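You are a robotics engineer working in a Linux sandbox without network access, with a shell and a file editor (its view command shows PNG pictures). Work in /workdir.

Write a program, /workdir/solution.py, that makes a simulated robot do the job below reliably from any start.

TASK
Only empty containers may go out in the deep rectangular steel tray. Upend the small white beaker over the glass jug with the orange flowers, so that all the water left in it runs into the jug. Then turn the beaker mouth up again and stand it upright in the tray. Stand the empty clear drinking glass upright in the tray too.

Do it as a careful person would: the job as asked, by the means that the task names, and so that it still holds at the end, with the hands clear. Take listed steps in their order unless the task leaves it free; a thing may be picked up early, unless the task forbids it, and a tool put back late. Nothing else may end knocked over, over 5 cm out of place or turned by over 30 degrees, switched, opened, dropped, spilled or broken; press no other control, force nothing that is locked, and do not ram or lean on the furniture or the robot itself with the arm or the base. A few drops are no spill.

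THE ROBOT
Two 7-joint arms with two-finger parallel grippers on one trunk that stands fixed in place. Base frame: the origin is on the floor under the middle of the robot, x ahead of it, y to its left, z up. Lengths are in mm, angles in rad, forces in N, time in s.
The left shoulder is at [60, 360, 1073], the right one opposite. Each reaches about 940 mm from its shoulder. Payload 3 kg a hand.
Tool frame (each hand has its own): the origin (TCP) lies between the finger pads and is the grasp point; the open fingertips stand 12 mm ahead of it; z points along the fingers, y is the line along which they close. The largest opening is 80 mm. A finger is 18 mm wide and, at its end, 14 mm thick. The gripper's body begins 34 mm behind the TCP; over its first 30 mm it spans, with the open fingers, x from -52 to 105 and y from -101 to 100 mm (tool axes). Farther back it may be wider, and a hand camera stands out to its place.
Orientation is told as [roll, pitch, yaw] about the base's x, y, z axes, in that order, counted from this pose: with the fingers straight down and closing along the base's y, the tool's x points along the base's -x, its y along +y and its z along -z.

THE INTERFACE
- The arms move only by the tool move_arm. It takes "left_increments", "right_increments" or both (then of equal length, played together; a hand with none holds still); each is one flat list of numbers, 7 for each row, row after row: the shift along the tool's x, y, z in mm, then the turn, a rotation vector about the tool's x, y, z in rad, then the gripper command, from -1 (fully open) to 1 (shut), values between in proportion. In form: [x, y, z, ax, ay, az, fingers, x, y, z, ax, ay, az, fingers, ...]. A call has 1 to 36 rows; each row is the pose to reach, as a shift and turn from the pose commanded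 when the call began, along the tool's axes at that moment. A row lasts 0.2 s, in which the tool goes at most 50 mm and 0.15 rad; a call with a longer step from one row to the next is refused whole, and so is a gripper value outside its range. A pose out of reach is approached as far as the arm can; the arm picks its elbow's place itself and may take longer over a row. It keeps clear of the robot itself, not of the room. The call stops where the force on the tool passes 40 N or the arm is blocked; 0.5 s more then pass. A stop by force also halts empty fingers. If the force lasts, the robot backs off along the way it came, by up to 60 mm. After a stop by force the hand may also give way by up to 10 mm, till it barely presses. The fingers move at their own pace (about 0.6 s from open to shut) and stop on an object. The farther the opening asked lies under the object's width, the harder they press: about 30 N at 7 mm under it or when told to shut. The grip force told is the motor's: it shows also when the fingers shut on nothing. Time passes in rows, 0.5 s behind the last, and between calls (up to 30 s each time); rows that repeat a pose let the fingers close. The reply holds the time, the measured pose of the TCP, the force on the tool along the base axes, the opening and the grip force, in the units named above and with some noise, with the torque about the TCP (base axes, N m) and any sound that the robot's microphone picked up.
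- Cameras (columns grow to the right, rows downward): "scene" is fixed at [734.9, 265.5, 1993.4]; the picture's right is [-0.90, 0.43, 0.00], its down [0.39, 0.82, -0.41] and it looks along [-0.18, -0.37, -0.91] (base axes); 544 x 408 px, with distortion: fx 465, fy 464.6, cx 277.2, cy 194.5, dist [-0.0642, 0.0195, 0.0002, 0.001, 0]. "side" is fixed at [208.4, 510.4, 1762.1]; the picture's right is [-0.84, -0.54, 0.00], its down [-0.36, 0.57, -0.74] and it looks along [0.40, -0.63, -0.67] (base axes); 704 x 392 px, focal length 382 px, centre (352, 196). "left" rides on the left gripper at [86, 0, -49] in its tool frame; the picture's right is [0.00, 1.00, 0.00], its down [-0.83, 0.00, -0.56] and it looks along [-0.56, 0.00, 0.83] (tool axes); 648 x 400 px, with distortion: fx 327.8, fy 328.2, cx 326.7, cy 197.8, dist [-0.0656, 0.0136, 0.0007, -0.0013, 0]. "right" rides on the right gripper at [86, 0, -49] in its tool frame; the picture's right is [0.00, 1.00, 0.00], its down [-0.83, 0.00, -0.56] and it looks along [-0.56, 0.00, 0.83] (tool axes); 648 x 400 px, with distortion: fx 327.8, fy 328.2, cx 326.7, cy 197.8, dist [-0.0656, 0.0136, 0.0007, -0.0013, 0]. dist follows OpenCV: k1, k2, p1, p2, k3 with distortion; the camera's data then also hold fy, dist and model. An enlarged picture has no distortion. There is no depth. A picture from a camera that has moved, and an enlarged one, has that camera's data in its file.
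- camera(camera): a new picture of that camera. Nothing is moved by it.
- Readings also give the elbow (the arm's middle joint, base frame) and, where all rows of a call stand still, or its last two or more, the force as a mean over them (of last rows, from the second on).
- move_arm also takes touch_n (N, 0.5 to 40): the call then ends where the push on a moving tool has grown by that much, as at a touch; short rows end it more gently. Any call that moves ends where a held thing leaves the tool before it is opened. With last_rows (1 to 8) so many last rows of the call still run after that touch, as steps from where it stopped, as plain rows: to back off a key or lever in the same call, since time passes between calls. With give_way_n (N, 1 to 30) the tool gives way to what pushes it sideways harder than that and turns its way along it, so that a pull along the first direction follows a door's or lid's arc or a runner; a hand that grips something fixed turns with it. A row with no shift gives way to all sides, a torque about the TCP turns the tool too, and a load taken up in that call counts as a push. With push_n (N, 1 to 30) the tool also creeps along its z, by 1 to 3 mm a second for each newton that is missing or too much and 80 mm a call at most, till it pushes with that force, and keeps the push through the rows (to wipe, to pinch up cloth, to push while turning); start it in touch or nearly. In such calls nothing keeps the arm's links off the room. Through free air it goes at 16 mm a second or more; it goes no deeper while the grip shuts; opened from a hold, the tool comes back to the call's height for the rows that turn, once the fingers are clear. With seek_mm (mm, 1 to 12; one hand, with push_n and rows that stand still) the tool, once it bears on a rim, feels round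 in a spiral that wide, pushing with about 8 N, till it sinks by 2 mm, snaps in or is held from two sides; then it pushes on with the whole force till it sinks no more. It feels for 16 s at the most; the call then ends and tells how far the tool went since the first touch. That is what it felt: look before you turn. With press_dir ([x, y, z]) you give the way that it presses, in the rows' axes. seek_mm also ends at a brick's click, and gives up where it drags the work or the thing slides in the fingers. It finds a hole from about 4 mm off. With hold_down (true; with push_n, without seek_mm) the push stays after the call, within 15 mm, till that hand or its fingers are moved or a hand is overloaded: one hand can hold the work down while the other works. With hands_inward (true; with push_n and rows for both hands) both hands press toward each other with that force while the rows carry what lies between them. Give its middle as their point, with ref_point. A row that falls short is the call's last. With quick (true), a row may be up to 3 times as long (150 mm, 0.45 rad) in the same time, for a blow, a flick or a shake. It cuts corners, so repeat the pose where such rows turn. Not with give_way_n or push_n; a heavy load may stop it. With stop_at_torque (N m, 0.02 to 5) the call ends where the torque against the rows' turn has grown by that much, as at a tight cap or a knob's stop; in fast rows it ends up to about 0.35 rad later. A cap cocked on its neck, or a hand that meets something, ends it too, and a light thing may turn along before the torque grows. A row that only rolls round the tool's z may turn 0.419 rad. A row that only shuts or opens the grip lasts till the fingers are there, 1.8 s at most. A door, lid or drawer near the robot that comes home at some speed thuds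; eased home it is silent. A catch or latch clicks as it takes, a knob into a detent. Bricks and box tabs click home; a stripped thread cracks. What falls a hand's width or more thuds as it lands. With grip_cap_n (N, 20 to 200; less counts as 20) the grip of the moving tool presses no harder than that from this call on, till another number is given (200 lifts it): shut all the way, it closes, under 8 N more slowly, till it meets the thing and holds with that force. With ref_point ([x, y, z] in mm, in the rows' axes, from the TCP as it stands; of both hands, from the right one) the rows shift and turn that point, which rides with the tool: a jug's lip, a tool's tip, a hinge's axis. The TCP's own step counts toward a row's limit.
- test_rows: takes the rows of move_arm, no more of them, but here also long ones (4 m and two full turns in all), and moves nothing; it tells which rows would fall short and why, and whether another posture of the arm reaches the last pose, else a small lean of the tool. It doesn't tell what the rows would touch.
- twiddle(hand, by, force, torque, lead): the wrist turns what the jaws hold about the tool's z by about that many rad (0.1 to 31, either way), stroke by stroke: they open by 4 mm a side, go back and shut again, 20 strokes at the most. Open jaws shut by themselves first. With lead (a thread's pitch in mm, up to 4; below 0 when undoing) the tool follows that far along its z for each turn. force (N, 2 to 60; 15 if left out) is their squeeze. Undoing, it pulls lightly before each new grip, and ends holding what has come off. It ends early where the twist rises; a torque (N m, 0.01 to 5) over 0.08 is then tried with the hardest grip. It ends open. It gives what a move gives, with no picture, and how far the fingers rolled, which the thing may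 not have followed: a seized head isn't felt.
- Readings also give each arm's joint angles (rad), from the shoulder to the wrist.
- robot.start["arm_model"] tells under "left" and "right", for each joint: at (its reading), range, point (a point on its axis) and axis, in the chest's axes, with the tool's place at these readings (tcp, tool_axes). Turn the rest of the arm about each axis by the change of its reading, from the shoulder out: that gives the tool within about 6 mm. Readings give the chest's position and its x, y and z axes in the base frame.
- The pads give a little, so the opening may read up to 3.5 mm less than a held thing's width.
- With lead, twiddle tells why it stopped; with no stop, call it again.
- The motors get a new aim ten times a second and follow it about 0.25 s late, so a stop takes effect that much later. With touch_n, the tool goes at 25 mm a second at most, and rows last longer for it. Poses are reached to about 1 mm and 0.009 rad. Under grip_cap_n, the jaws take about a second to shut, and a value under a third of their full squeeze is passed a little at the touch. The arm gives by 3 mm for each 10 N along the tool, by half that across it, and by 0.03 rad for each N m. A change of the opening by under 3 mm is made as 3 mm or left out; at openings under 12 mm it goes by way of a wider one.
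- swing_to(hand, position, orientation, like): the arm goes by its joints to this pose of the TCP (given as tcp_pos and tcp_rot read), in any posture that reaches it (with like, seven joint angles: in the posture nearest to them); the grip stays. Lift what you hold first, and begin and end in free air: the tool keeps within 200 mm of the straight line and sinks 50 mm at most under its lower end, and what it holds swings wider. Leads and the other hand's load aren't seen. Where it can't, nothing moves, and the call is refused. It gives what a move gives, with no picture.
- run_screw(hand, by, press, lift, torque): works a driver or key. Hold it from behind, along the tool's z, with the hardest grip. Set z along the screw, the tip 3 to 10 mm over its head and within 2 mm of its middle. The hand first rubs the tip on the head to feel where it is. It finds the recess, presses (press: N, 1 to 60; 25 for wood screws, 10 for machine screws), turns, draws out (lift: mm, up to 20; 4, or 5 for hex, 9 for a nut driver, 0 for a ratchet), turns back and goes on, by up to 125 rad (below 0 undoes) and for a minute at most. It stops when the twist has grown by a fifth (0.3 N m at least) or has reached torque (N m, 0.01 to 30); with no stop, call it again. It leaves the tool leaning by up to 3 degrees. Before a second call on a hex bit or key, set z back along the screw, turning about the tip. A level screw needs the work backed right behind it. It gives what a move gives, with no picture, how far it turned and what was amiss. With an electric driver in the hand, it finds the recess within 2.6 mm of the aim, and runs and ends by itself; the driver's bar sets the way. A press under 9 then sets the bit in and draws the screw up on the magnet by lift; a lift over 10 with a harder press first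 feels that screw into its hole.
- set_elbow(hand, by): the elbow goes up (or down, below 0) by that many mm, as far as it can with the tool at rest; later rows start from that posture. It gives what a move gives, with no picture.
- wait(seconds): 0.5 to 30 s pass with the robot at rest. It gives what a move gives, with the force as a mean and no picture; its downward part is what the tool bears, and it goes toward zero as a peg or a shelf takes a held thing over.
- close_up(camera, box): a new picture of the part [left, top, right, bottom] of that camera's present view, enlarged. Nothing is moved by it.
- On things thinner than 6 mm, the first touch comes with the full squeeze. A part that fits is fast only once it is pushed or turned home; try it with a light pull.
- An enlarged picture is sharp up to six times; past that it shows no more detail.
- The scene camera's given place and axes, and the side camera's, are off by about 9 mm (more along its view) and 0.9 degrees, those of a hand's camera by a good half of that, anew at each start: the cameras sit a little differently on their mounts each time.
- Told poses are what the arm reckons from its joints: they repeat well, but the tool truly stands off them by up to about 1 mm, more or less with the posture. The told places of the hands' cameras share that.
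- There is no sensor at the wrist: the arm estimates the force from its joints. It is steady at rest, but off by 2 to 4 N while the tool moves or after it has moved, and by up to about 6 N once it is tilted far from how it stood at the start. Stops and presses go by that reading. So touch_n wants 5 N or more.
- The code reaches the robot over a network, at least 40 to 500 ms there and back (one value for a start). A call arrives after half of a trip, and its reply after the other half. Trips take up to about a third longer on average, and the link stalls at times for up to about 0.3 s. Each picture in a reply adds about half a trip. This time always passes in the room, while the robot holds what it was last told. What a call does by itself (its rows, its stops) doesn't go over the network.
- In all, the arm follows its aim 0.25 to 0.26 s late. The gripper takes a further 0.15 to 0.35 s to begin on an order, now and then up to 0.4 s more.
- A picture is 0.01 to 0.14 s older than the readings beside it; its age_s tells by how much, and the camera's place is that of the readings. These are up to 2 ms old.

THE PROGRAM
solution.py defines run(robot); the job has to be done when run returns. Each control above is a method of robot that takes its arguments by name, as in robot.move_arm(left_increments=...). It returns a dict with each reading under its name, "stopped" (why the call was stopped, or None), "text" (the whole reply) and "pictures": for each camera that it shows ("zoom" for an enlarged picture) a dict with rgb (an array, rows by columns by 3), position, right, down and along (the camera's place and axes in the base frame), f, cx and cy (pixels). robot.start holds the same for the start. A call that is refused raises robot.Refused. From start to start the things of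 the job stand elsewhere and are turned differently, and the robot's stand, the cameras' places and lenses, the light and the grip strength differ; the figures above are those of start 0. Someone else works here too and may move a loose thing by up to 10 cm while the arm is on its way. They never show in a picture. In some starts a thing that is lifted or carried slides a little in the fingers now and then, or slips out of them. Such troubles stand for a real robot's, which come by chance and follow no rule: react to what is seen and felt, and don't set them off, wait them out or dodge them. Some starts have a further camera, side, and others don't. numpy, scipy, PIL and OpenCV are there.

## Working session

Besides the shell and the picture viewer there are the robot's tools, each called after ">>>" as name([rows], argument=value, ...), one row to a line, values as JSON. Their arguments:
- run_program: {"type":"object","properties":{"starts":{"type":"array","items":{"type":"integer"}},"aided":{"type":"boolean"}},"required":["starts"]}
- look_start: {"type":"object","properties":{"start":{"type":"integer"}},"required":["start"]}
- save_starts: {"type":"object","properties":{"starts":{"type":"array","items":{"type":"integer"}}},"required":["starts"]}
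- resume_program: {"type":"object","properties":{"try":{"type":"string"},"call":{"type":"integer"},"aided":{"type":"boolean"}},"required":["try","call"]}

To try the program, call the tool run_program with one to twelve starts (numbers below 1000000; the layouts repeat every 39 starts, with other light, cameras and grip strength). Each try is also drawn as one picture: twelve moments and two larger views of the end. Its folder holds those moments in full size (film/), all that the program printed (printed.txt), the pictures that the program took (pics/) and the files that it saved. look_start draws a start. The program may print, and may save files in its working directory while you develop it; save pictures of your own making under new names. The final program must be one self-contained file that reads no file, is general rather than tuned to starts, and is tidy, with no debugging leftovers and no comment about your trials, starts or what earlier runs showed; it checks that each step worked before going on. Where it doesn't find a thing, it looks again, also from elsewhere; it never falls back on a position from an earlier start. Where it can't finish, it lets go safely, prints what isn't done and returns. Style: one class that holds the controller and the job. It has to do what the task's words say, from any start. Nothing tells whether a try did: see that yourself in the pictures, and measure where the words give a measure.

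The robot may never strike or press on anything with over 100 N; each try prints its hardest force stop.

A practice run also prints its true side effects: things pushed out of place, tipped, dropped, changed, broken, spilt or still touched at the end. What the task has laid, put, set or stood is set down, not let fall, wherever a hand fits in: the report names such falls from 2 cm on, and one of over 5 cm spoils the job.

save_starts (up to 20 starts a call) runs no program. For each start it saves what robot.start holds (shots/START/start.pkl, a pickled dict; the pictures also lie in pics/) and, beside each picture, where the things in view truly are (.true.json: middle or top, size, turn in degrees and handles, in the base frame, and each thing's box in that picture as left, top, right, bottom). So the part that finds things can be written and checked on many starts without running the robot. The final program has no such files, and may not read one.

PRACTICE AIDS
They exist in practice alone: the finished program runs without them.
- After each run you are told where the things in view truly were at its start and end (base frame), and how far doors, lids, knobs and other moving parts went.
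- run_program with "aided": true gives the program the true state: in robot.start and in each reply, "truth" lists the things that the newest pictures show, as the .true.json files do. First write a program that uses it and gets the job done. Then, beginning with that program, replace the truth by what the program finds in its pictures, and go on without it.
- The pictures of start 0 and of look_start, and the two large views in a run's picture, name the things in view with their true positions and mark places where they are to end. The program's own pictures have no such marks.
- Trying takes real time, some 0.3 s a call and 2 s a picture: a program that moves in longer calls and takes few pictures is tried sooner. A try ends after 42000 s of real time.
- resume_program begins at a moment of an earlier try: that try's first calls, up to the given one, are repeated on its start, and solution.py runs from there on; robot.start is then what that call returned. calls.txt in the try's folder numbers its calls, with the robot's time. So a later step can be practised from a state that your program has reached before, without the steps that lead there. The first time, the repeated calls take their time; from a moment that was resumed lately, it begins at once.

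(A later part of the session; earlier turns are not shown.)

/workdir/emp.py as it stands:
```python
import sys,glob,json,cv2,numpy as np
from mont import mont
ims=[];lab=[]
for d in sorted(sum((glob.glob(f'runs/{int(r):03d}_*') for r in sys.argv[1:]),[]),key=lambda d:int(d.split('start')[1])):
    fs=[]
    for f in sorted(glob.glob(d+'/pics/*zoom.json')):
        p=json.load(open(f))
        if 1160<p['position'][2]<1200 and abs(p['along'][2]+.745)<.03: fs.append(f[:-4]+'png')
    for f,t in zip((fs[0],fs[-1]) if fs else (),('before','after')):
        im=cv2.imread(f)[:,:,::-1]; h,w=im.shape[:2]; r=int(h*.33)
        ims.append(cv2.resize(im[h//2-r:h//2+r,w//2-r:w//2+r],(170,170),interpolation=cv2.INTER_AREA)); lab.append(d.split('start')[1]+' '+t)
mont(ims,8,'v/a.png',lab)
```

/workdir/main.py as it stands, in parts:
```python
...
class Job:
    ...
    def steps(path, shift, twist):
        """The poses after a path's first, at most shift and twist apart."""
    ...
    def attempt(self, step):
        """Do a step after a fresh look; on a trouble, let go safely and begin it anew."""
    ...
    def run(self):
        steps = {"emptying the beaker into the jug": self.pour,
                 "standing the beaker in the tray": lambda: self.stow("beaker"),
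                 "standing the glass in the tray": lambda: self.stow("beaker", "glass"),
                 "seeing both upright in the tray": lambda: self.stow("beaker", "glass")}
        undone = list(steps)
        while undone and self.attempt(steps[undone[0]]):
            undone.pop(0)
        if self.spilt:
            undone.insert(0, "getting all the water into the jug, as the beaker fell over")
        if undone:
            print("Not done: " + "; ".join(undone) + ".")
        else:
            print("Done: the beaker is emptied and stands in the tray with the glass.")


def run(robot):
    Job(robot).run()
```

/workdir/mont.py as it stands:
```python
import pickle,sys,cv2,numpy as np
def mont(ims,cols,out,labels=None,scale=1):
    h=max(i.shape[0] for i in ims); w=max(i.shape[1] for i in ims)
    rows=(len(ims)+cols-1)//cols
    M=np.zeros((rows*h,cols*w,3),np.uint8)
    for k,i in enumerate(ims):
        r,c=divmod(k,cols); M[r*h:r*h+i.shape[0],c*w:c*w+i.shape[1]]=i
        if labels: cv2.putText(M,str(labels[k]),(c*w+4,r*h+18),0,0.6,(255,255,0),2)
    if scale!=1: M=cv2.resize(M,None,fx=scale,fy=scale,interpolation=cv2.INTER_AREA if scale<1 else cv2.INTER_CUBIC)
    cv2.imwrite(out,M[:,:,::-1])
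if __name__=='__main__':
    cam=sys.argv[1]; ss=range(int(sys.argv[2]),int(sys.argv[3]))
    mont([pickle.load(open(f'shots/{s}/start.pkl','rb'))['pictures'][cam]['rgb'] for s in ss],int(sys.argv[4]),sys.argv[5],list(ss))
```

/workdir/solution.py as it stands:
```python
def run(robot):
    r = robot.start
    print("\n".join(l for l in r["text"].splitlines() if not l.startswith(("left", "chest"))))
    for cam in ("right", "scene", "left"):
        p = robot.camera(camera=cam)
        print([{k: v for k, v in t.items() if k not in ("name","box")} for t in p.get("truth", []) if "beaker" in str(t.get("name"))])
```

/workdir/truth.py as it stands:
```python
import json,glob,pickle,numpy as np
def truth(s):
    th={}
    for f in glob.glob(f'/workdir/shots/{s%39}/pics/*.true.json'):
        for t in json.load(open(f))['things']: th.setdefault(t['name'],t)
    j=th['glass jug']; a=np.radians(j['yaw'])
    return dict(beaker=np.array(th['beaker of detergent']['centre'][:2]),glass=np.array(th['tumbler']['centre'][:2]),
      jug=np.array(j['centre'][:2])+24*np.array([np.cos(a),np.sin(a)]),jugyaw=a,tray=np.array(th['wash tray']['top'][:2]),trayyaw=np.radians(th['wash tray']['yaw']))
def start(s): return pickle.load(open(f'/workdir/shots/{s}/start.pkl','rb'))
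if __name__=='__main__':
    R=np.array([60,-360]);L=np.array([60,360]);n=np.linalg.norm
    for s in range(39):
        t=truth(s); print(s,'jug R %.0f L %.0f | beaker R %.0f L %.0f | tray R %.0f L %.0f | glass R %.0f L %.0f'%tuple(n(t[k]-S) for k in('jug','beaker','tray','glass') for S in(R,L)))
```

View /workdir/v/a.png

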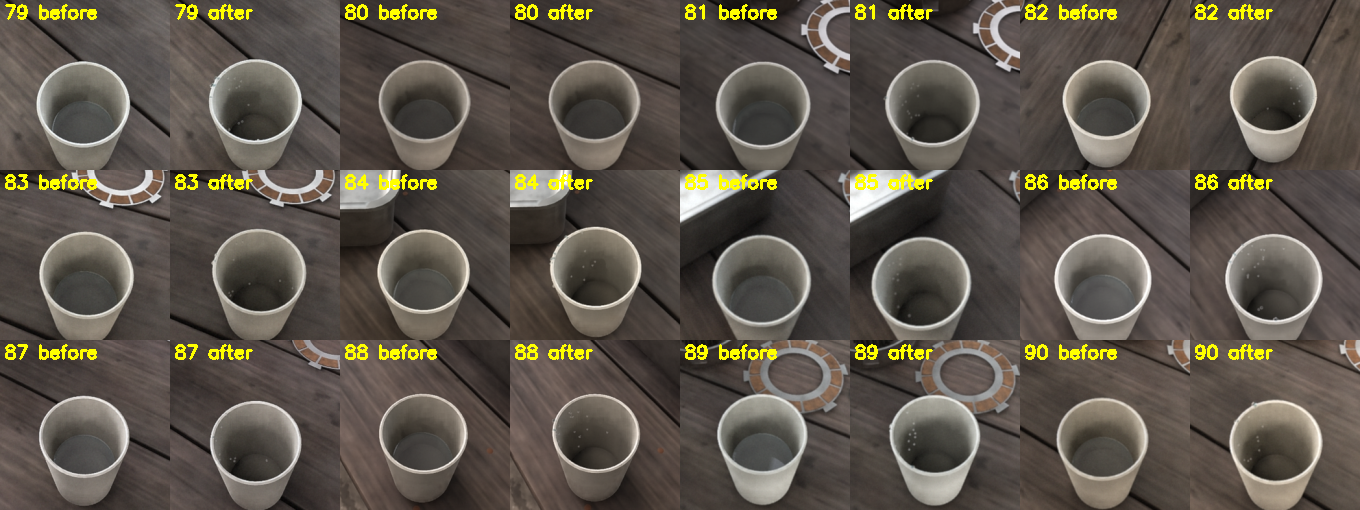

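View /workdir/runs/028_start87/film.png

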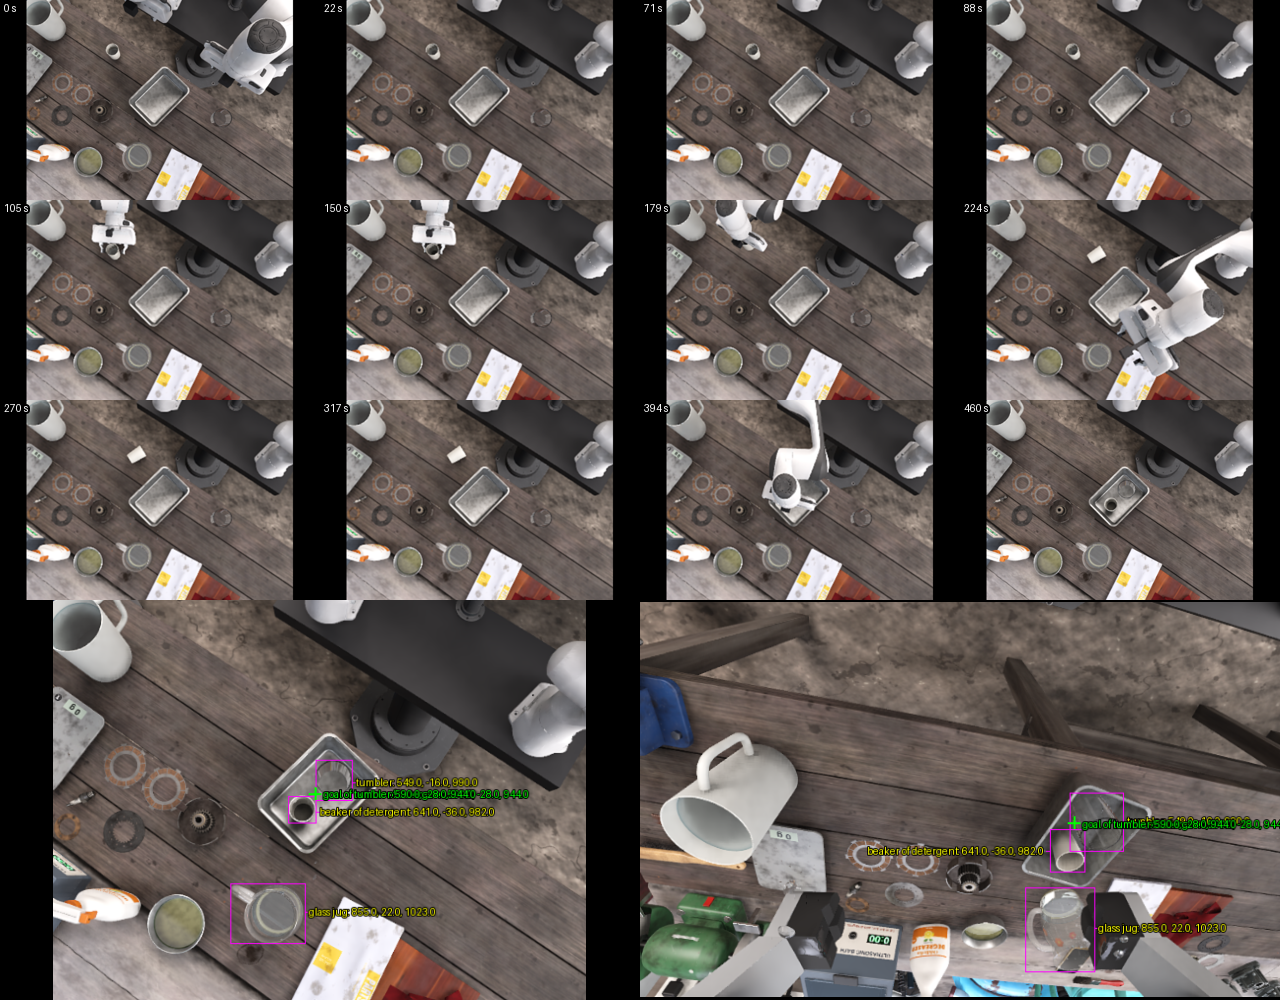

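View /workdir/runs/028_start90/film.png

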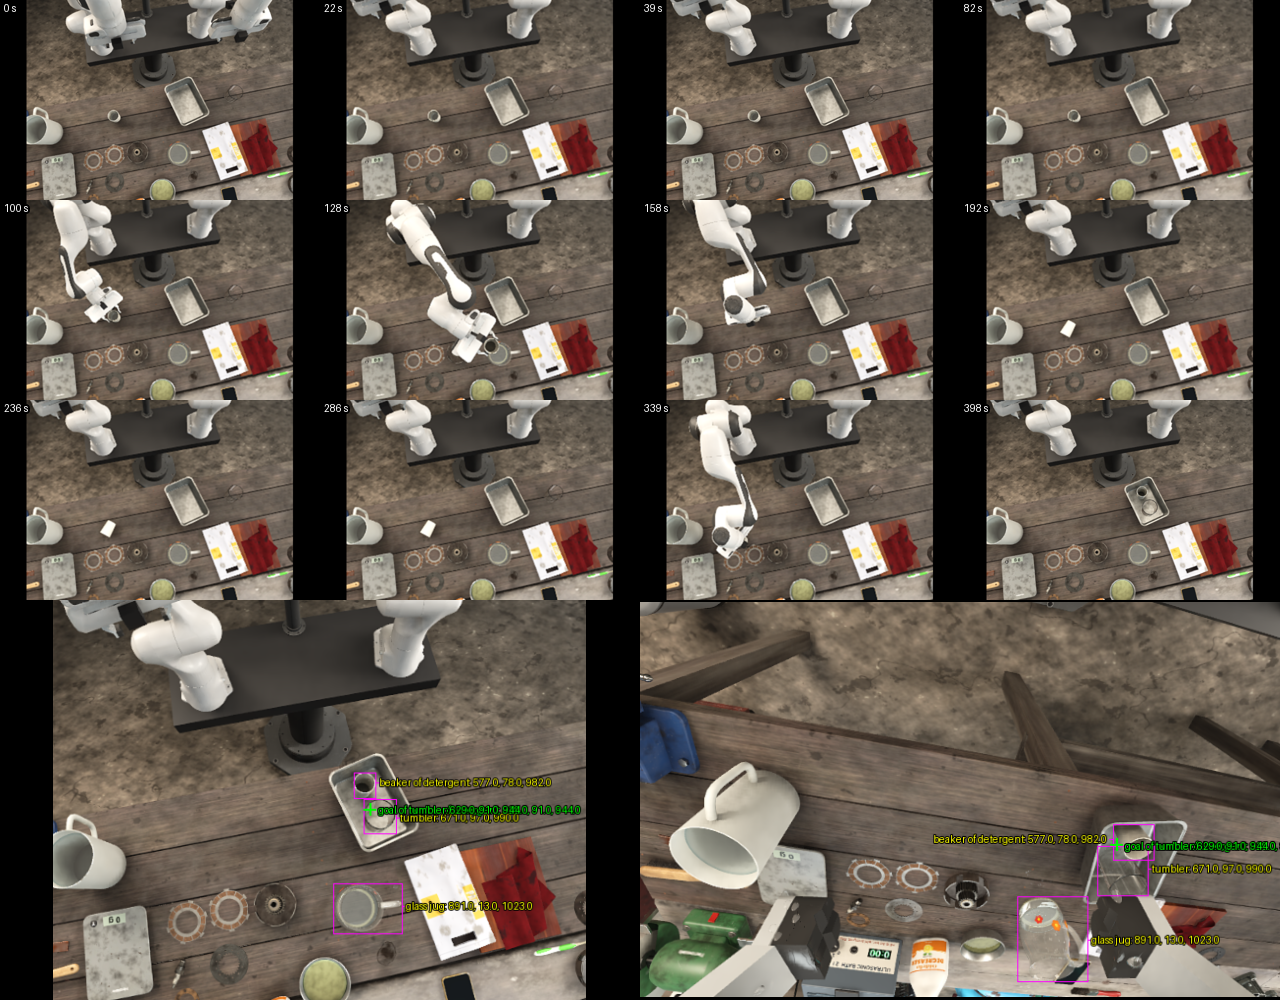

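```bash
cd /workdir && cp main.py solution.py; for s in 87 90; do echo == $s; grep -v -e close_up -e camera runs/028_start$s/calls.txt | awk '$1>60{printf "%s:%s:%s ", $1,$2,substr($4,1,2)}'; echo; done
```

```text
== 87
61:140.8:mo 62:143.9:mo 63:149.9:mo 64:151.2:mo 65:153.5:mo 67:155.9:mo 68:158.9:sw 85:166.2:te 86:169.0:mo 87:170.3:mo 89:171.8:mo 90:174.5:mo 91:176.5:mo 92:178.6:mo 93:181.2:mo 94:185.0:mo 95:185.9:sw 96:187.8:mo 105:193.5:mo 107:195.0:mo 109:196.4:mo 111:201.2:mo 113:205.3:mo 115:211.0:sw 116:212.3:mo 118:213.7:mo 120:215.1:mo 122:219.9:mo 124:224.0:mo 126:229.6:sw 201:336.8:te 202:339.7:mo 203:340.8:mo 205:343.2:mo 206:346.2:mo 207:348.2:mo 208:350.5:mo 209:353.6:mo 210:354.5:sw 211:358.0:sw 212:360.7:mo 213:362.0:mo 214:368.2:mo 215:369.7:mo 216:372.2:mo 218:374.7:mo 219:377.8:sw 220:378.4:te 221:381.5:mo 222:382.8:mo 224:384.2:mo 225:386.9:mo 226:388.9:mo 227:391.0:mo 228:394.1:mo 231:397.0:mo 232:402.9:mo 233:404.4:mo 234:406.3:mo 236:410.7:mo 237:411.8:sw 254:419.3:te 255:422.2:mo 256:423.5:mo 258:425.1:mo 259:427.8:mo 260:429.5:mo 261:431.6:mo 262:434.6:mo 265:437.7:mo 266:442.2:mo 267:443.6:mo 268:445.2:mo 269:447.1:mo 271:451.5:mo 272:452.5:sw 
== 90
61:134.6:mo 62:140.5:mo 63:142.1:mo 64:144.4:mo 66:146.5:mo 67:149.5:sw 84:153.2:te 85:156.4:mo 86:157.6:mo 88:158.6:mo 89:161.2:mo 90:163.2:mo 91:165.5:mo 92:168.8:mo 93:169.6:sw 94:171.2:mo 103:175.0:mo 105:176.1:mo 107:177.1:mo 109:181.6:mo 111:185.2:mo 113:190.5:sw 114:191.6:mo 116:192.7:mo 118:193.7:mo 120:198.1:mo 122:202.0:mo 124:207.3:sw 198:302.4:te 199:306.8:mo 200:307.7:mo 202:309.7:mo 203:312.5:mo 204:314.4:mo 205:316.5:mo 206:321.1:mo 207:321.9:sw 208:323.6:mo 229:327.9:te 230:331.6:mo 231:332.8:mo 233:333.9:mo 234:336.5:mo 235:338.6:mo 236:340.5:mo 237:344.7:mo 239:346.5:mo 240:352.4:mo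 241:353.6:mo 242:355.4:mo 244:359.8:mo 245:361.1:sw 262:365.1:te 263:368.3:mo 264:369.5:mo 266:370.5:mo 267:373.1:mo 268:374.6:mo 269:376.6:mo 270:379.0:mo 273:381.5:mo 274:387.0:mo 275:388.2:mo 276:390.2:mo 278:394.0:mo 279:394.8:sw 
```

```bash
cd /workdir && python - <<'EOF'
s=open('main.py').read()
old='''        undone = list(steps)
        while undone and self.attempt(steps[undone[0]]):
            undone.pop(0)
        if self.spilt:
'''
new='''        undone = list(steps)
        while undone and self.attempt(steps[undone[0]]):
            undone.pop(0)
        if self.poured:
            undone = [what for what in undone if steps[what] != self.pour]
        if self.spilt:
'''
assert s.count(old)==1
open('main.py','w').write(s.replace(old,new))
EOF
cp main.py solution.py; cp main.py final_v31.py; diff final_v25.py solution.py; md5sum solution.py
python - <<'EOF'
import solution
for good,poured,spilt in ((0,0,0),(0,1,0),(1,1,0),(2,1,0),(4,1,0),(4,1,1)):
    j=object.__new__(solution.Job); j.poured,j.spilt=bool(poured),bool(spilt)
    it=iter([True]*good+[False]); j.attempt=lambda step: next(it)
    print(good,poured,spilt,end=' -> '); j.run()
EOF
```

```text
969a970,971
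>         if self.poured:
>             undone = [what for what in undone if steps[what] != self.pour]
268bb219b9692270cd326911466dbf67  solution.py
0 0 0 -> Not done: emptying the beaker into the jug; standing the beaker in the tray; standing the glass in the tray; seeing both upright in the tray.
0 1 0 -> Not done: standing the beaker in the tray; standing the glass in the tray; seeing both upright in the tray.
1 1 0 -> Not done: standing the beaker in the tray; standing the glass in the tray; seeing both upright in the tray.
2 1 0 -> Not done: standing the glass in the tray; seeing both upright in the tray.
4 1 0 -> Done: the beaker is emptied and stands in the tray with the glass.
4 1 1 -> Not done: getting all the water into the jug, as the beaker fell over.
```

>>> run_program(starts=[91,92,93,95,96,98,99,102,110,114,115,117])

```text
start 91: the program ran to its end; ended at 264 s after 154 calls; force stops 0; side effects: none; picture: runs/031_start91/film.png
truly, at the start (base frame, mm): beaker of detergent middle [574.0, -278.0, 978.0], turned -1.0 degrees; glass jug middle [883.0, 24.0, 1023.0], turned -179.0 degrees; wash tray top [538.0, -90.0, 944.0], turned 20.0 degrees; tumbler middle [486.0, 197.0, 986.0], turned 67.0 degrees
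truly, at the end (base frame, mm): beaker of detergent middle [587.0, -71.0, 982.0], turned -44.0 degrees; glass jug middle [883.0, 24.0, 1023.0], turned -179.0 degrees; wash tray top [538.0, -90.0, 944.0], turned 20.0 degrees; tumbler middle [500.0, -104.0, 990.0], turned 54.0 degrees
truly, parts that move: degreaser spray trigger turns from 0 (shut) to 20 (open) degrees: -0 at the start, -0 to -0 on the way, -0 at the end; phone side key slides from 0 (shut) to 1 (open) mm: -0 at the start, -0 to -0 on the way, -0 at the end
Done: the beaker is emptied and stands in the tray with the glass.

start 92: the program ran to its end; ended at 274 s after 157 calls; force stops 0; side effects: none; picture: runs/031_start92/film.png
truly, at the start (base frame, mm): beaker of detergent middle [347.0, -156.0, 978.0], turned 84.0 degrees; glass jug middle [867.0, -17.0, 1023.0], turned 178.0 degrees; wash tray top [526.0, -101.0, 944.0], turned 178.0 degrees; tumbler middle [350.0, 65.0, 986.0], turned -32.0 degrees
truly, at the end (base frame, mm): beaker of detergent middle [579.0, -101.0, 982.0], turned 75.0 degrees; glass jug middle [867.0, -17.0, 1023.0], turned 178.0 degrees; wash tray top [526.0, -101.0, 944.0], turned 178.0 degrees; tumbler middle [485.0, -97.0, 990.0], turned -30.0 degrees
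truly, parts that move: degreaser spray trigger turns from 0 (shut) to 20 (open) degrees: -0 at the start, -0 to -0 on the way, -0 at the end
Done: the beaker is emptied and stands in the tray with the glass.

start 93: the program ran to its end; ended at 224 s after 152 calls; force stops 0; side effects: none; picture: runs/031_start93/film.png
truly, at the start (base frame, mm): beaker of detergent middle [550.0, -248.0, 978.0], turned 90.0 degrees; glass jug middle [870.0, 12.0, 1023.0], turned -90.0 degrees; wash tray top [577.0, 69.0, 944.0], turned 25.0 degrees; tumbler middle [477.0, 291.0, 986.0], turned 176.0 degrees
truly, at the end (base frame, mm): beaker of detergent middle [532.0, 48.0, 982.0], turned 130.0 degrees; glass jug middle [870.0, 12.0, 1023.0], turned -90.0 degrees; wash tray top [577.0, 69.0, 944.0], turned 25.0 degrees; tumbler middle [614.0, 86.0, 990.0], turned 161.0 degrees
truly, parts that move: degreaser spray trigger turns from 0 (shut) to 20 (open) degrees: -0 at the start, -0 to -0 on the way, -0 at the end; phone side key slides from 0 (shut) to 1 (open) mm: -0 at the start, -0 to -0 on the way, -0 at the end
Done: the beaker is emptied and stands in the tray with the glass.

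start 95: the program ran to its end; ended at 847 s after 521 calls; force stops 0; side effects: detergent cup tipped; picture: runs/031_start95/film.png
truly, at the start (base frame, mm): beaker of detergent middle [587.0, -142.0, 978.0], turned 170.0 degrees; glass jug middle [898.0, 37.0, 1023.0], turned -175.0 degrees; wash tray top [518.0, 45.0, 944.0], turned 79.0 degrees; tumbler middle [527.0, 375.0, 986.0], turned 155.0 degrees
truly, at the end (base frame, mm): beaker of detergent middle [521.0, -112.0, 966.0], turned -121.0 degrees; glass jug middle [898.0, 37.0, 1023.0], turned -175.0 degrees; wash tray top [518.0, 45.0, 944.0], turned 79.0 degrees; tumbler middle [527.0, 375.0, 986.0], turned 155.0 degrees
truly, parts that move: degreaser spray trigger turns from 0 (shut) to 20 (open) degrees: -0 at the start, -0 to -0 on the way, -0 at the end; phone side key slides from 0 (shut) to 1 (open) mm: -0 at the start, -0 to -0 on the way, -0 at the end
Trouble: the beaker is not in the fingers.
Trouble: the beaker is not seen on the bench.
Trouble: the beaker is not seen on the bench.
Trouble: the beaker is not seen on the bench.
Trouble: the beaker is not seen on the bench.
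Trouble: the beaker is not seen on the bench.
Not done: standing the beaker in the tray; standing the glass in the tray; seeing both upright in the tray.

start 96: the program ran to its end; ended at 258 s after 174 calls; force stops 0; side effects: none; picture: runs/031_start96/film.png
truly, at the start (base frame, mm): beaker of detergent middle [553.0, -451.0, 978.0], turned 117.0 degrees; glass jug middle [846.0, -94.0, 1023.0], turned -35.0 degrees; wash tray top [591.0, -53.0, 944.0], turned 65.0 degrees; tumbler middle [559.0, 330.0, 986.0], turned 131.0 degrees
truly, at the end (base frame, mm): beaker of detergent middle [570.0, -100.0, 982.0], turned 168.0 degrees; glass jug middle [846.0, -94.0, 1023.0], turned -35.0 degrees; wash tray top [591.0, -53.0, 944.0], turned 65.0 degrees; tumbler middle [608.0, -14.0, 990.0], turned 77.0 degrees
truly, parts that move: parts scale tare button slides from 0 (shut) to 2 (open) mm: -0 at the start, -0 to -0 on the way, -0 at the end; degreaser spray trigger turns from 0 (shut) to 20 (open) degrees: -0 at the start, -0 to -0 on the way, -0 at the end; start key of the bath slides from 0 (shut) to 2 (open) mm: -0 at the start, -0 to -0 on the way, -0 at the end; time dial of the bath turns from 0 (shut) to 108 (open) degrees: 0 at the start, 0 to 0 on the way, 0 at the end
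Trouble: the beaker is not seen where it was expected.
Done: the beaker is emptied and stands in the tray with the glass.

start 98: the program ran to its end; ended at 412 s after 257 calls; force stops 0; side effects: none; picture: runs/031_start98/film.png
truly, at the start (base frame, mm): beaker of detergent middle [367.0, -318.0, 978.0], turned -62.0 degrees; glass jug middle [817.0, 15.0, 1023.0], turned -11.0 degrees; wash tray top [466.0, -25.0, 944.0], turned 9.0 degrees; tumbler middle [469.0, 164.0, 986.0], turned -27.0 degrees
truly, at the end (base frame, mm): beaker of detergent middle [414.0, -33.0, 982.0], turned 32.0 degrees; glass jug middle [817.0, 15.0, 1023.0], turned -11.0 degrees; wash tray top [466.0, -25.0, 944.0], turned 9.0 degrees; tumbler middle [507.0, -21.0, 990.0], turned -44.0 degrees
truly, parts that move: degreaser spray trigger turns from 0 (shut) to 20 (open) degrees: -0 at the start, -0 to -0 on the way, -0 at the end; phone side key slides from 0 (shut) to 1 (open) mm: -0 at the start, -0 to -0 on the way, -0 at the end
Trouble: the beaker is not in the fingers.
Done: the beaker is emptied and stands in the tray with the glass.

start 99: the program ran to its end; ended at 265 s after 157 calls; force stops 0; side effects: none; picture: runs/031_start99/film.png
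truly, at the start (base frame, mm): beaker of detergent middle [502.0, -401.0, 978.0], turned -11.0 degrees; glass jug middle [884.0, -3.0, 1023.0], turned 175.0 degrees; wash tray top [579.0, -129.0, 944.0], turned -36.0 degrees; tumbler middle [506.0, 218.0, 986.0], turned -110.0 degrees
truly, at the end (base frame, mm): beaker of detergent middle [621.0, -158.0, 982.0], turned -7.0 degrees; glass jug middle [884.0, -3.0, 1023.0], turned 175.0 degrees; wash tray top [579.0, -129.0, 944.0], turned -36.0 degrees; tumbler middle [543.0, -100.0, 990.0], turned -89.0 degrees
truly, parts that move: parts scale tare button slides from 0 (shut) to 2 (open) mm: -0 at the start, -0 to -0 on the way, -0 at the end; degreaser spray trigger turns from 0 (shut) to 20 (open) degrees: -0 at the start, -0 to -0 on the way, -0 at the end; phone side key slides from 0 (shut) to 1 (open) mm: -0 at the start, -0 to -0 on the way, -0 at the end
Done: the beaker is emptied and stands in the tray with the glass.

start 102: the program ran to its end; ended at 215 s after 153 calls; force stops 0; side effects: none; picture: runs/031_start102/film.png
truly, at the start (base frame, mm): beaker of detergent middle [480.0, -247.0, 978.0], turned 158.0 degrees; glass jug middle [798.0, 73.0, 1023.0], turned 174.0 degrees; wash tray top [516.0, -46.0, 944.0], turned 91.0 degrees; tumbler middle [598.0, 253.0, 986.0], turned -150.0 degrees; steel wash tray middle [516.0, -46.0, 977.0], turned 91.0 degrees
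truly, at the end (base frame, mm): beaker of detergent middle [516.0, -96.0, 982.0], turned 149.0 degrees; glass jug middle [798.0, 73.0, 1023.0], turned 174.0 degrees; wash tray top [516.0, -46.0, 944.0], turned 91.0 degrees; tumbler middle [514.0, -4.0, 990.0], turned -178.0 degrees
truly, parts that move: degreaser spray trigger turns from 0 (shut) to 20 (open) degrees: -0 at the start, -0 to -0 on the way, -0 at the end
Done: the beaker is emptied and stands in the tray with the glass.

start 110: the program ran to its end; ended at 270 s after 194 calls; force stops 0; side effects: none; picture: runs/031_start110/film.png
truly, at the start (base frame, mm): beaker of detergent middle [612.0, -103.0, 978.0], turned 147.0 degrees; glass jug middle [897.0, 106.0, 1023.0], turned -97.0 degrees; wash tray top [607.0, 97.0, 944.0], turned -71.0 degrees; tumbler middle [531.0, 369.0, 986.0], turned 90.0 degrees
truly, at the end (base frame, mm): beaker of detergent middle [622.0, 46.0, 982.0], turned 134.0 degrees; glass jug middle [897.0, 106.0, 1023.0], turned -97.0 degrees; wash tray top [607.0, 97.0, 944.0], turned -71.0 degrees; tumbler middle [592.0, 134.0, 990.0], turned 73.0 degrees
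truly, parts that move: degreaser spray trigger turns from 0 (shut) to 20 (open) degrees: -0 at the start, -0 to -0 on the way, -0 at the end; parts scale tare button slides from 0 (shut) to 2 (open) mm: -0 at the start, -0 to -0 on the way, -0 at the end
Trouble: the glass is not seen where it was expected.
Done: the beaker is emptied and stands in the tray with the glass.

start 114: the program ran to its end; ended at 229 s after 157 calls; force stops 0; side effects: none; picture: runs/031_start114/film.png
truly, at the start (base frame, mm): beaker of detergent middle [357.0, -271.0, 978.0], turned -131.0 degrees; glass jug middle [632.0, -112.0, 1023.0], turned -62.0 degrees; wash tray top [388.0, -118.0, 944.0], turned 180.0 degrees; tumbler middle [317.0, 165.0, 986.0], turned -21.0 degrees; steel wash tray middle [388.0, -118.0, 977.0], turned 180.0 degrees
truly, at the end (base frame, mm): beaker of detergent middle [440.0, -119.0, 982.0], turned 177.0 degrees; glass jug middle [632.0, -112.0, 1023.0], turned -62.0 degrees; wash tray top [388.0, -118.0, 944.0], turned 180.0 degrees; tumbler middle [346.0, -117.0, 990.0], turned -37.0 degrees
truly, parts that move: degreaser spray trigger turns from 0 (shut) to 20 (open) degrees: -0 at the start, -0 to -0 on the way, -0 at the end
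Done: the beaker is emptied and stands in the tray with the glass.

start 115: the program ran to its end; ended at 253 s after 148 calls; force stops 0; side effects: none; picture: runs/031_start115/film.png
truly, at the start (base frame, mm): beaker of detergent middle [478.0, -44.0, 978.0], turned 154.0 degrees; glass jug middle [904.0, 95.0, 1023.0], turned -174.0 degrees; wash tray top [583.0, 195.0, 944.0], turned 18.0 degrees; tumbler middle [512.0, 443.0, 986.0], turned 25.0 degrees
truly, at the end (base frame, mm): beaker of detergent middle [532.0, 177.0, 982.0], turned -178.0 degrees; glass jug middle [904.0, 95.0, 1023.0], turned -174.0 degrees; wash tray top [583.0, 195.0, 944.0], turned 18.0 degrees; tumbler middle [623.0, 205.0, 990.0], turned -13.0 degrees
truly, parts that move: degreaser spray trigger turns from 0 (shut) to 20 (open) degrees: -0 at the start, -0 to -0 on the way, -0 at the end; phone side key slides from 0 (shut) to 1 (open) mm: -0 at the start, -0 to -0 on the way, -0 at the end
Done: the beaker is emptied and stands in the tray with the glass.

start 117: the program ran to its end; ended at 259 s after 170 calls; force stops 0; side effects: none; picture: runs/031_start117/film.png
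truly, at the start (base frame, mm): beaker of detergent middle [513.0, -121.0, 978.0], turned 5.0 degrees; glass jug middle [858.0, 60.0, 1023.0], turned -93.0 degrees; wash tray top [530.0, 121.0, 944.0], turned -179.0 degrees; tumbler middle [723.0, 78.0, 986.0], turned 164.0 degrees
truly, at the end (base frame, mm): beaker of detergent middle [480.0, 122.0, 982.0], turned -18.0 degrees; glass jug middle [858.0, 60.0, 1023.0], turned -93.0 degrees; wash tray top [530.0, 121.0, 944.0], turned -179.0 degrees; tumbler middle [571.0, 118.0, 990.0], turned 151.0 degrees
truly, parts that move: degreaser spray trigger turns from 0 (shut) to 20 (open) degrees: -0 at the start, -0 to -0 on the way, -0 at the end; phone side key slides from 0 (shut) to 1 (open) mm: -0 at the start, -0 to -0 on the way, -0 at the end
Trouble: the beaker is not in the fingers.
Done: the beaker is emptied and stands in the tray with the glass.
```

```bash
cd /workdir && md5sum solution.py main.py && ls runs/031_start95/pics | wc -l && mkdir -p keep && cp -r runs/031_start95/pics keep/p95 && cp -r runs/031_start98/pics keep/p98 && du -sh keep && python emp.py 31 && cp v/a.png v/emp31.png; for s in 95 98 117; do echo == $s; grep -v -e close_up -e camera runs/031_start$s/calls.txt | awk '$1>40 && $1<215{printf "%s:%s:%s ", $1,$2,substr($4,1,2)}'; echo; done; ls keep/p95 | sed -n 1,300p | grep png | tr '\n' ' '; cat rep.py
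```

```text
268bb219b9692270cd326911466dbf67  solution.py
268bb219b9692270cd326911466dbf67  main.py
838
207M	keep
== 95
42:97.4:te 43:98.2:te 44:98.5:te 45:98.8:te 46:101.7:sw 47:104.7:mo 49:106.7:mo 51:108.0:mo 52:110.7:mo 53:112.8:mo 54:116.7:mo 56:120.4:mo 57:127.7:mo 58:133.3:mo 59:141.6:mo 60:144.6:mo 61:147.8:mo 62:154.7:mo 63:156.3:mo 64:158.8:mo 66:161.4:mo 67:164.2:sw 83:172.5:te 84:175.9:mo 85:177.2:mo 87:178.7:mo 88:181.5:mo 89:183.6:mo 90:185.7:mo 91:190.0:mo 92:191.1:sw 93:193.8:mo 102:200.1:mo 104:201.5:mo 106:203.1:mo 108:208.0:mo 110:212.1:mo 112:217.8:sw 113:219.2:mo 115:220.7:mo 117:222.3:mo 119:227.4:mo 121:231.5:mo 123:237.6:sw 192:333.1:mo 194:334.6:mo 196:336.1:mo 198:341.1:mo 200:345.5:mo 202:350.8:sw 203:352.3:mo 205:353.8:mo 207:355.3:mo 209:360.3:mo 211:364.5:mo 213:369.8:sw 
== 98
42:90.5:te 43:90.7:te 44:91.0:te 45:91.2:te 46:91.7:te 47:95.0:sw 48:97.2:mo 50:99.0:mo 52:100.2:mo 53:102.9:mo 54:105.1:mo 55:111.8:mo 57:115.4:mo 58:122.7:mo 59:128.2:mo 60:136.5:mo 61:142.1:mo 62:145.3:mo 63:147.6:mo 64:150.9:sw 65:152.6:mo 73:158.0:mo 75:159.4:mo 77:160.8:mo 79:165.6:mo 81:169.6:mo 83:175.2:sw 84:176.5:mo 86:177.9:mo 88:180.1:mo 90:185.6:mo 92:189.7:mo 94:195.3:sw 156:284.6:te 157:288.3:mo 158:289.4:mo 160:291.7:mo 161:294.6:mo 162:296.6:mo 163:298.9:mo 164:301.6:mo 165:302.5:sw 166:305.9:sw 167:308.6:mo 168:309.9:mo 169:315.4:mo 170:316.9:mo 171:319.2:mo 173:321.6:mo 174:324.8:sw 191:332.0:te 192:336.8:mo 193:338.2:mo 195:339.7:mo 196:342.4:mo 197:344.4:mo 198:346.5:mo 199:350.2:mo 201:352.4:mo 202:358.2:mo 203:359.7:mo 204:361.6:mo 206:365.4:mo 207:366.6:sw 
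== 117
43:95.2:te 44:95.8:te 45:96.1:te 46:96.5:te 47:99.6:sw 48:101.7:mo 50:103.7:mo 52:105.1:mo 53:107.8:mo 54:110.1:mo 55:114.8:mo 57:118.7:mo 58:126.1:mo 59:131.6:mo 60:139.3:mo 61:142.3:mo 62:145.5:mo 63:146.1:mo 64:148.3:mo 65:151.5:sw 66:153.5:mo 103:172.8:te 104:176.0:mo 105:177.4:mo 107:178.9:mo 108:181.7:mo 109:183.8:mo 110:185.9:mo 111:188.5:mo 113:190.9:mo 114:196.8:mo 115:198.4:mo 116:200.4:mo 118:205.2:mo 119:206.4:sw 136:215.3:te 137:219.4:mo 138:220.8:mo 140:222.3:mo 141:225.1:mo 142:226.7:mo 143:228.8:mo 144:230.8:mo 147:234.2:mo 148:239.9:mo 149:241.3:mo 150:242.8:mo 151:245.0:mo 153:249.0:mo 154:250.1:sw 
000_left.png 000_right.png 000_scene.png 000_side.png 005_right.png 007_right.png 009_right.png 012_right.png 014_right.png 018_left.png 020_left.png 023_left.png 026_left.png 028_left.png 031_scene.png 032_side.png 033_zoom.png 035_zoom.png 036_zoom.png 037_zoom.png 038_zoom.png 040_zoom.png 041_zoom.png 042_zoom.png 043_zoom.png 045_zoom.png 046_zoom.png 047_zoom.png 048_zoom.png 049_zoom.png 051_zoom.png 060_zoom.png 062_zoom.png 069_zoom.png 082_zoom.png 086_zoom.png 087_zoom.png 088_zoom.png 089_zoom.png 090_zoom.png 091_zoom.png 092_zoom.png 093_zoom.png 094_zoom.png 095_zoom.png 096_zoom.png 097_zoom.png 098_zoom.png 099_zoom.png 100_zoom.png 105_zoom.png 114_zoom.png 115_zoom.png 116_zoom.png 118_zoom.png 119_zoom.png 120_zoom.png 121_zoom.png 122_zoom.png 124_right.png 126_right.png 128_right.png 131_right.png 133_right.png 137_left.png 139_left.png 141_left.png 143_left.png 146_left.png 148_scene.png 149_side.png 150_zoom.png 152_zoom.png 153_zoom.png 154_zoom.png 155_zoom.png 156_zoom.png 157_zoom.png 158_zoom.png 159_zoom.png 160_zoom.png 161_zoom.png 162_zoom.png 163_zoom.png 164_zoom.png 165_zoom.png 166_zoom.png 167_zoom.png 168_zoom.png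 169_zoom.png 170_zoom.png 171_zoom.png 172_zoom.png 173_zoom.png 175_zoom.png 176_zoom.png 177_zoom.png 178_zoom.png 179_zoom.png 180_zoom.png 181_zoom.png 182_zoom.png 183_zoom.png 184_zoom.png 185_zoom.png 186_zoom.png 187_zoom.png 189_zoom.png 190_zoom.png 191_zoom.png 192_zoom.png 193_zoom.png 194_zoom.png 195_zoom.png 196_zoom.png 197_zoom.png 198_zoom.png 199_zoom.png 200_zoom.png 201_zoom.png 203_zoom.png 204_zoom.png 205_zoom.png 206_zoom.png 207_zoom.png 208_zoom.png 209_zoom.png 210_zoom.png 211_zoom.png 213_zoom.png 214_zoom.png 215_zoom.png 216_zoom.png 217_zoom.png 218_zoom.png 219_zoom.png 220_zoom.png 222_right.png 224_right.png 226_right.png 228_right.png 231_right.png 234_left.png 236_left.png 238_left.png 240_left.png 243_left.png 245_scene.png 246_side.png 247_zoom.png import sys,glob,re
for d in sorted(glob.glob(f'runs/{int(sys.argv[1]):03d}_*'),key=lambda d:int(d.split('start')[1])):
    T=open(d+'/printed.txt').read(); L=T.splitlines(); s=int(d.split('start')[1]); o=[]
    chk={}
    for l in L:
        m=re.match(r'\s+CHK (\w+) ([\d.]+) cams ([\d.]+)',l)
        if m: chk.setdefault(m[1],[]).append(m[2]+'/'+m[3][:3])
        if l.startswith('POUR'): o.append('pour '+l[7]+re.sub(r'.*\]\), ','',l)[:-1])
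        if l.startswith('TRANSFER') and '940.0)' in l: o.append('stage' if not l.endswith('None') else '-')
        if l.startswith(('Trouble','Not done','Traceback','  REFUSED')) or 'Error' in l: o.append('\n     '+l[:170])
        if l.startswith(('Done','RIGHTING','  ELBOW')): o.append(l.split()[0])
    low={}
    for n,v in re.findall(r'BEL (\w+) sup ([\d.]+)',T): low[n]=min(low.get(n,9),float(v))
    q3=max([abs(float(m.split()[2])) for m in re.findall(r' q \[(.*?)\]',T)],default=0)
    print(s,f'({s%39})','T%d S%d'%(T.count('TEST'),T.count('SURVEY')),'q3 %.1f el%d'%(q3,min([int(b) for a,b in re.findall(r' el(-?\d+),(\d+)',T) if int(a)>200])),*[k[0]+','.join(v) for k,v in chk.items() if k=='jug' or len(v)>1],*o)
```

View /workdir/runs/031_start95/film.png

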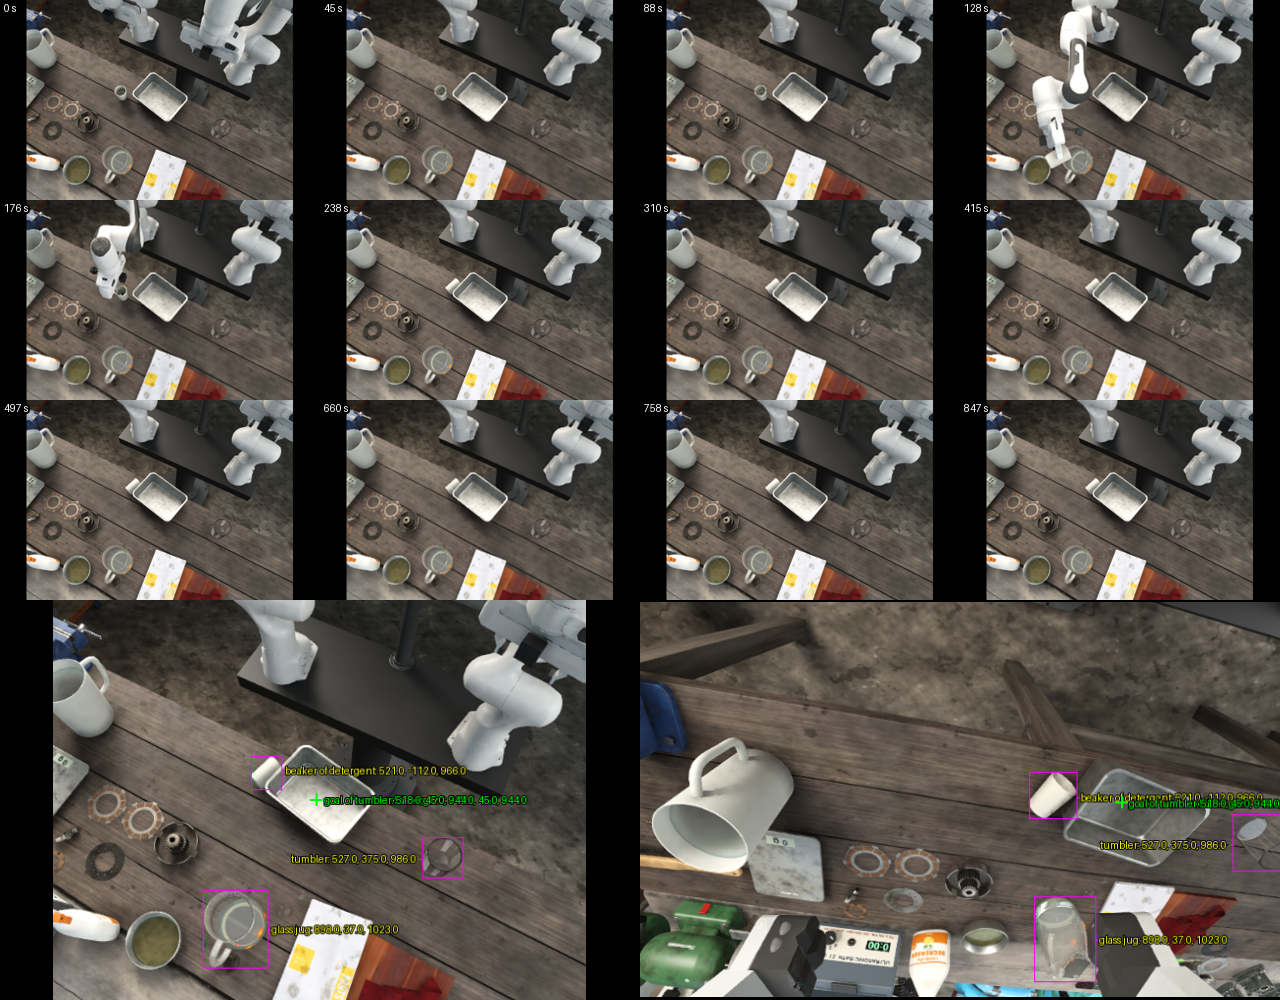

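```bash
cd /workdir && rm -f keep/p95/{3,4,5,6}[0-9][0-9]_* && du -sh keep; cat devres.py; echo -----; cat dev.py; echo ----; cat keep/p95/150_zoom.json; cat keep/p95/148_scene.json; ls shots | tr '\n' ' '; sed -n 1,60p t3.py; cat ed.py
```

```text
129M	keep

def run(robot):
    r=_Proxy(robot); r.start=dict(robot.start); r.start['pictures']={c:r.camera(camera=c)['pictures'][c] for c in CAMERAS[:3]}
    j=Job(r); j.poured=True
    j.mean,j.cov=j.restarted(LOST,LAST,5); j.yaw[LOST]=0
    if LOST=='glass': j.floor['beaker']=TRAY_FLOOR
    j.run(); print(' '*3000)
_sd=Job.set_down
def _sd2(s,h,*a):
    s.picture(h); s.picture('side'); s.picture('right' if h=='left' else 'left'); print('HELD',s.pose[h],s.robot.T[LOST]['centre']); _sd(s,h,*a)
Job.set_down=_sd2
-----


import time as _t, traceback as _tb
np.set_printoptions(precision=2,suppress=True,linewidth=200)
class _Proxy:
    def __init__(s,r): s._r=r; s.start=r.start; s.Refused=r.Refused; s.T={}; s._note(r.start)
    def _note(s,rep):
        for t in rep.get('truth',[]):
            n={'beaker of detergent':'beaker','glass jug':'jug','wash tray':'tray','tumbler':'glass'}.get(t['name'])
            if n: s.T[n]=t
    def xy(s,n):
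        n=n.split()[-1]
        if n not in s.T: return np.full(2,np.nan)
        t=s.T[n]; c=np.array(t.get('centre',t.get('top'))[:2],float)
        return c+24*Job.heading(np.radians(t['yaw'])) if n=='jug' else c
    def __getattr__(s,k):
        def f(**kw):
            try: rep=getattr(s._r,k)(**kw)
            except s.Refused as e: print('  REFUSED',k,str(e)[:200]); raise
            s._note(rep)
            if k=='set_elbow': print('  ELBOW',rep[kw['hand']+'_joint angles'])
            if k=='test_rows' and 'every row' not in rep['text']: print('  TEST',rep['text'][:260].replace('\n',' '))
            return rep
        return f
def _wrap(name,after):
    f=getattr(Job,name)
    def g(s,*a,**k):
        try: r=f(s,*a,**k)
        except RuntimeError: after(s,'RAISED',*a,**k); raise
        after(s,r,*a,**k); return r
    setattr(Job,name,g)
def _mv(s,r,h,*a,**k):
    R=s.reading; print('  mv %.0f'%R['time_s'],h[0],s.pose[h],'e%.1f'%norm(s.pose[h][:3]-R[h+'_tcp_pos']),'q',np.array(R[h+'_joint angles']),'el%.0f,%.0f'%tuple(R[h+'_elbow'][::2]),'F',R[h+'_wrist_force'],'w',s.width(h),r or '',(R['stopped'] or '')[-60:],[(k,v) for k,v in R.items() if k not in s.robot.start and 'joints allow' not in k] or '')
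_wrap('move',_mv); _wrap('grip',_mv)
_wrap('believe',lambda s,r,n,g:print('BEL',n,'sup %.2f'%g['support'],g['place'],'err',g['place']-s.robot.xy(n),'yaw %.0f'%np.degrees(g['yaw'])))
_wrap('guesses',lambda s,r,n,S:print('   gs',n,''.join(x['camera'][:2]+',' for x in S) if len(S)<5 else len(S),[(round(float(g['support']),2),*g['place'].astype(int).tolist()) for g in r[:3]]))
_wrap('plan_tippings',lambda s,r:print('TIP',r))
def _pl(s,r,n,*a):
    if r=='RAISED': return
    if len(r)==4: print('POUR',(r[0],r[1][-1],r[2:]))
_wrap('prepare',_pl)
_wrap('swing',lambda s,r,*a:(print('  swing',end=''),_mv(s,r,*a)))
_wrap('plan_righting',lambda s,r,n:print('RIGHTING',r if r=='RAISED' else (r[0],r[1][-1],r[2][-1])))
_wrap('weigh',lambda s,r,n,S,*a:len(S)>10+len(s.cameras[2:]) and a[1][STATE[n],STATE[n]][0,0]<1e4 and print('   CHK',n,'%.2f cams %.2f'%(r['support'],r['cameras']),r['place']))
_wrap('survey',lambda s,r,*a,**k:print('SURVEY',r))
_wrap('plan_transfer',lambda s,r,*a:print('TRANSFER',a,r and (r[0],*r[2:5])))
_wrap('map_clutter',lambda s,r,*a:np.save('clutter.npy',s.clutter.data))
def run(robot):
    t0=_t.process_time()
    Job(_Proxy(robot)).run(); print('cpu %.0f'%(_t.process_time()-t0)); print(' '*3000)
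----
{"position": [216.4, -346.7, 1478.8], "right": [-0.2042, 0.9789, -0.004], "down": [0.8105, 0.1713, 0.56], "along": [0.5489, 0.1111, -0.8284], "f": 694.7, "cx": -71.8, "cy": 137.3, "age_s": 0.033}{"position": [887.8, 272.9, 2021.0], "right": [-0.4806, 0.8769, 0.0], "down": [0.8073, 0.4424, -0.3905], "along": [-0.3425, -0.1877, -0.9206], "f": 451.8, "cx": 277.2, "cy": 194.5, "fy": 451.5, "dist": [-0.0642, 0.0195, 0.0002, 0.001, 0], "model": "radial", "age_s": 0.023}0 1 10 105 11 12 13 14 15 16 17 18 19 2 20 21 22 23 24 25 26 27 28 29 3 30 31 32 33 34 35 36 37 38 39 4 42 5 6 7 8 9 import sys,time,glob,json
exec(open('main.py').read())
from truth import truth,start
np.set_printoptions(precision=2,suppress=True,linewidth=200)
class Fake:
    Refused=KeyError
    def __init__(s,n): s.start=start(n)
    def test_rows(s,**k): return {'text':'ok'}
def setup(n,move=None):
    j=Job(Fake(n)); t=truth(n)
    for k in THINGS: j.mean[STATE[k]]=t[k]; j.yaw[k]=t['trayyaw'] if k=='tray' else 0
    for k in THINGS: j.front=min(j.front,t[k][0]-abs(j.heading(j.yaw[k]))@SHAPES[k]['core']-SHAPES[k]['rim'])
    j.clutter=cKDTree(np.array([[2000,0,0.]])); j.pose=dict(j.rest); j.log=[]
    for f in sorted(glob.glob('runs/*/clutter.npy')):
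        if int(f[5:8])>12 and int(f.split('start')[1].split('/')[0])%39==n: j.clutter=cKDTree(np.load(f))
    def tr(h,name,a,b,z,target,floor):
        j.log.append('%s %s z%d r%d>%d rm %s %s%s'%(name[0],h[0],z-BENCH,j.from_shoulder(h,a)[0],j.from_shoulder(h,b)[0],int(min(j.hand_room(a,TOP_GRIPS[name]['come'],name))),int(min(j.hand_room(b,TOP_GRIPS[name]['leave'],name))),'' if floor>BENCH else ' STAGE'+str(target.round())))
        j.mean[STATE[name]]=target; j.floor[name]=floor
    j.transfer=tr
    return j
def swing_low(j,h,p):
    q0=j.postures(h,[j.rest[h]])[-1][1]; q1=j.postures(h,[p])[-1][1]; lo=[]
    for q in np.linspace(q0,q1,15):
        P,A=j.arm(h,q); lo.append((P[7]+j.hull@A[7:])[:,2].min())
    return min(lo)
def play(j):
    try:
        T=j.plan_tippings()
        h,ap,sl,sh=j.prepare('beaker',lambda p:j.plan_pour(p,T)); j.log.append('POUR %s d%.2f sl%.2f sh%d low%d'%(h[0],ap[-1][3]-j.from_shoulder(h,ap[-1])[1],sl,sh,swing_low(j,h,ap[0])))
        j.stow('beaker','glass')
    except RuntimeError as e: j.log.append('FAIL '+str(e))
if __name__=='__main__':
  for n in range(39):
    j=setup(n); t0=time.time(); play(j); print(n,*j.log,'%.0fs'%(time.time()-t0),sep='|',flush=True)
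def ed(*pairs,f='/workdir/main.py'):
    s=open(f).read()
    for a,b in zip(pairs[::2],pairs[1::2]):
        assert s.count(a)==1,(s.count(a),a)
        s=s.replace(a,b)
    open(f,'w').write(s)
def fn(name,new,f='/workdir/main.py'):
    import re
    s=open(f).read(); a=s.index('    def %s('%name); m=re.search(r'\n\n(    def |    @|    # ---|\ndef )',s[a:])
    open(f,'w').write(s[:a]+new.strip('\n')+s[a+m.start():])
```

>>> save_starts(starts=[95])

```text
shots/95: start.pkl, pics/000_scene.true.json, pics/000_right.true.json, pics/000_left.true.json, pics/000_side.true.json
```

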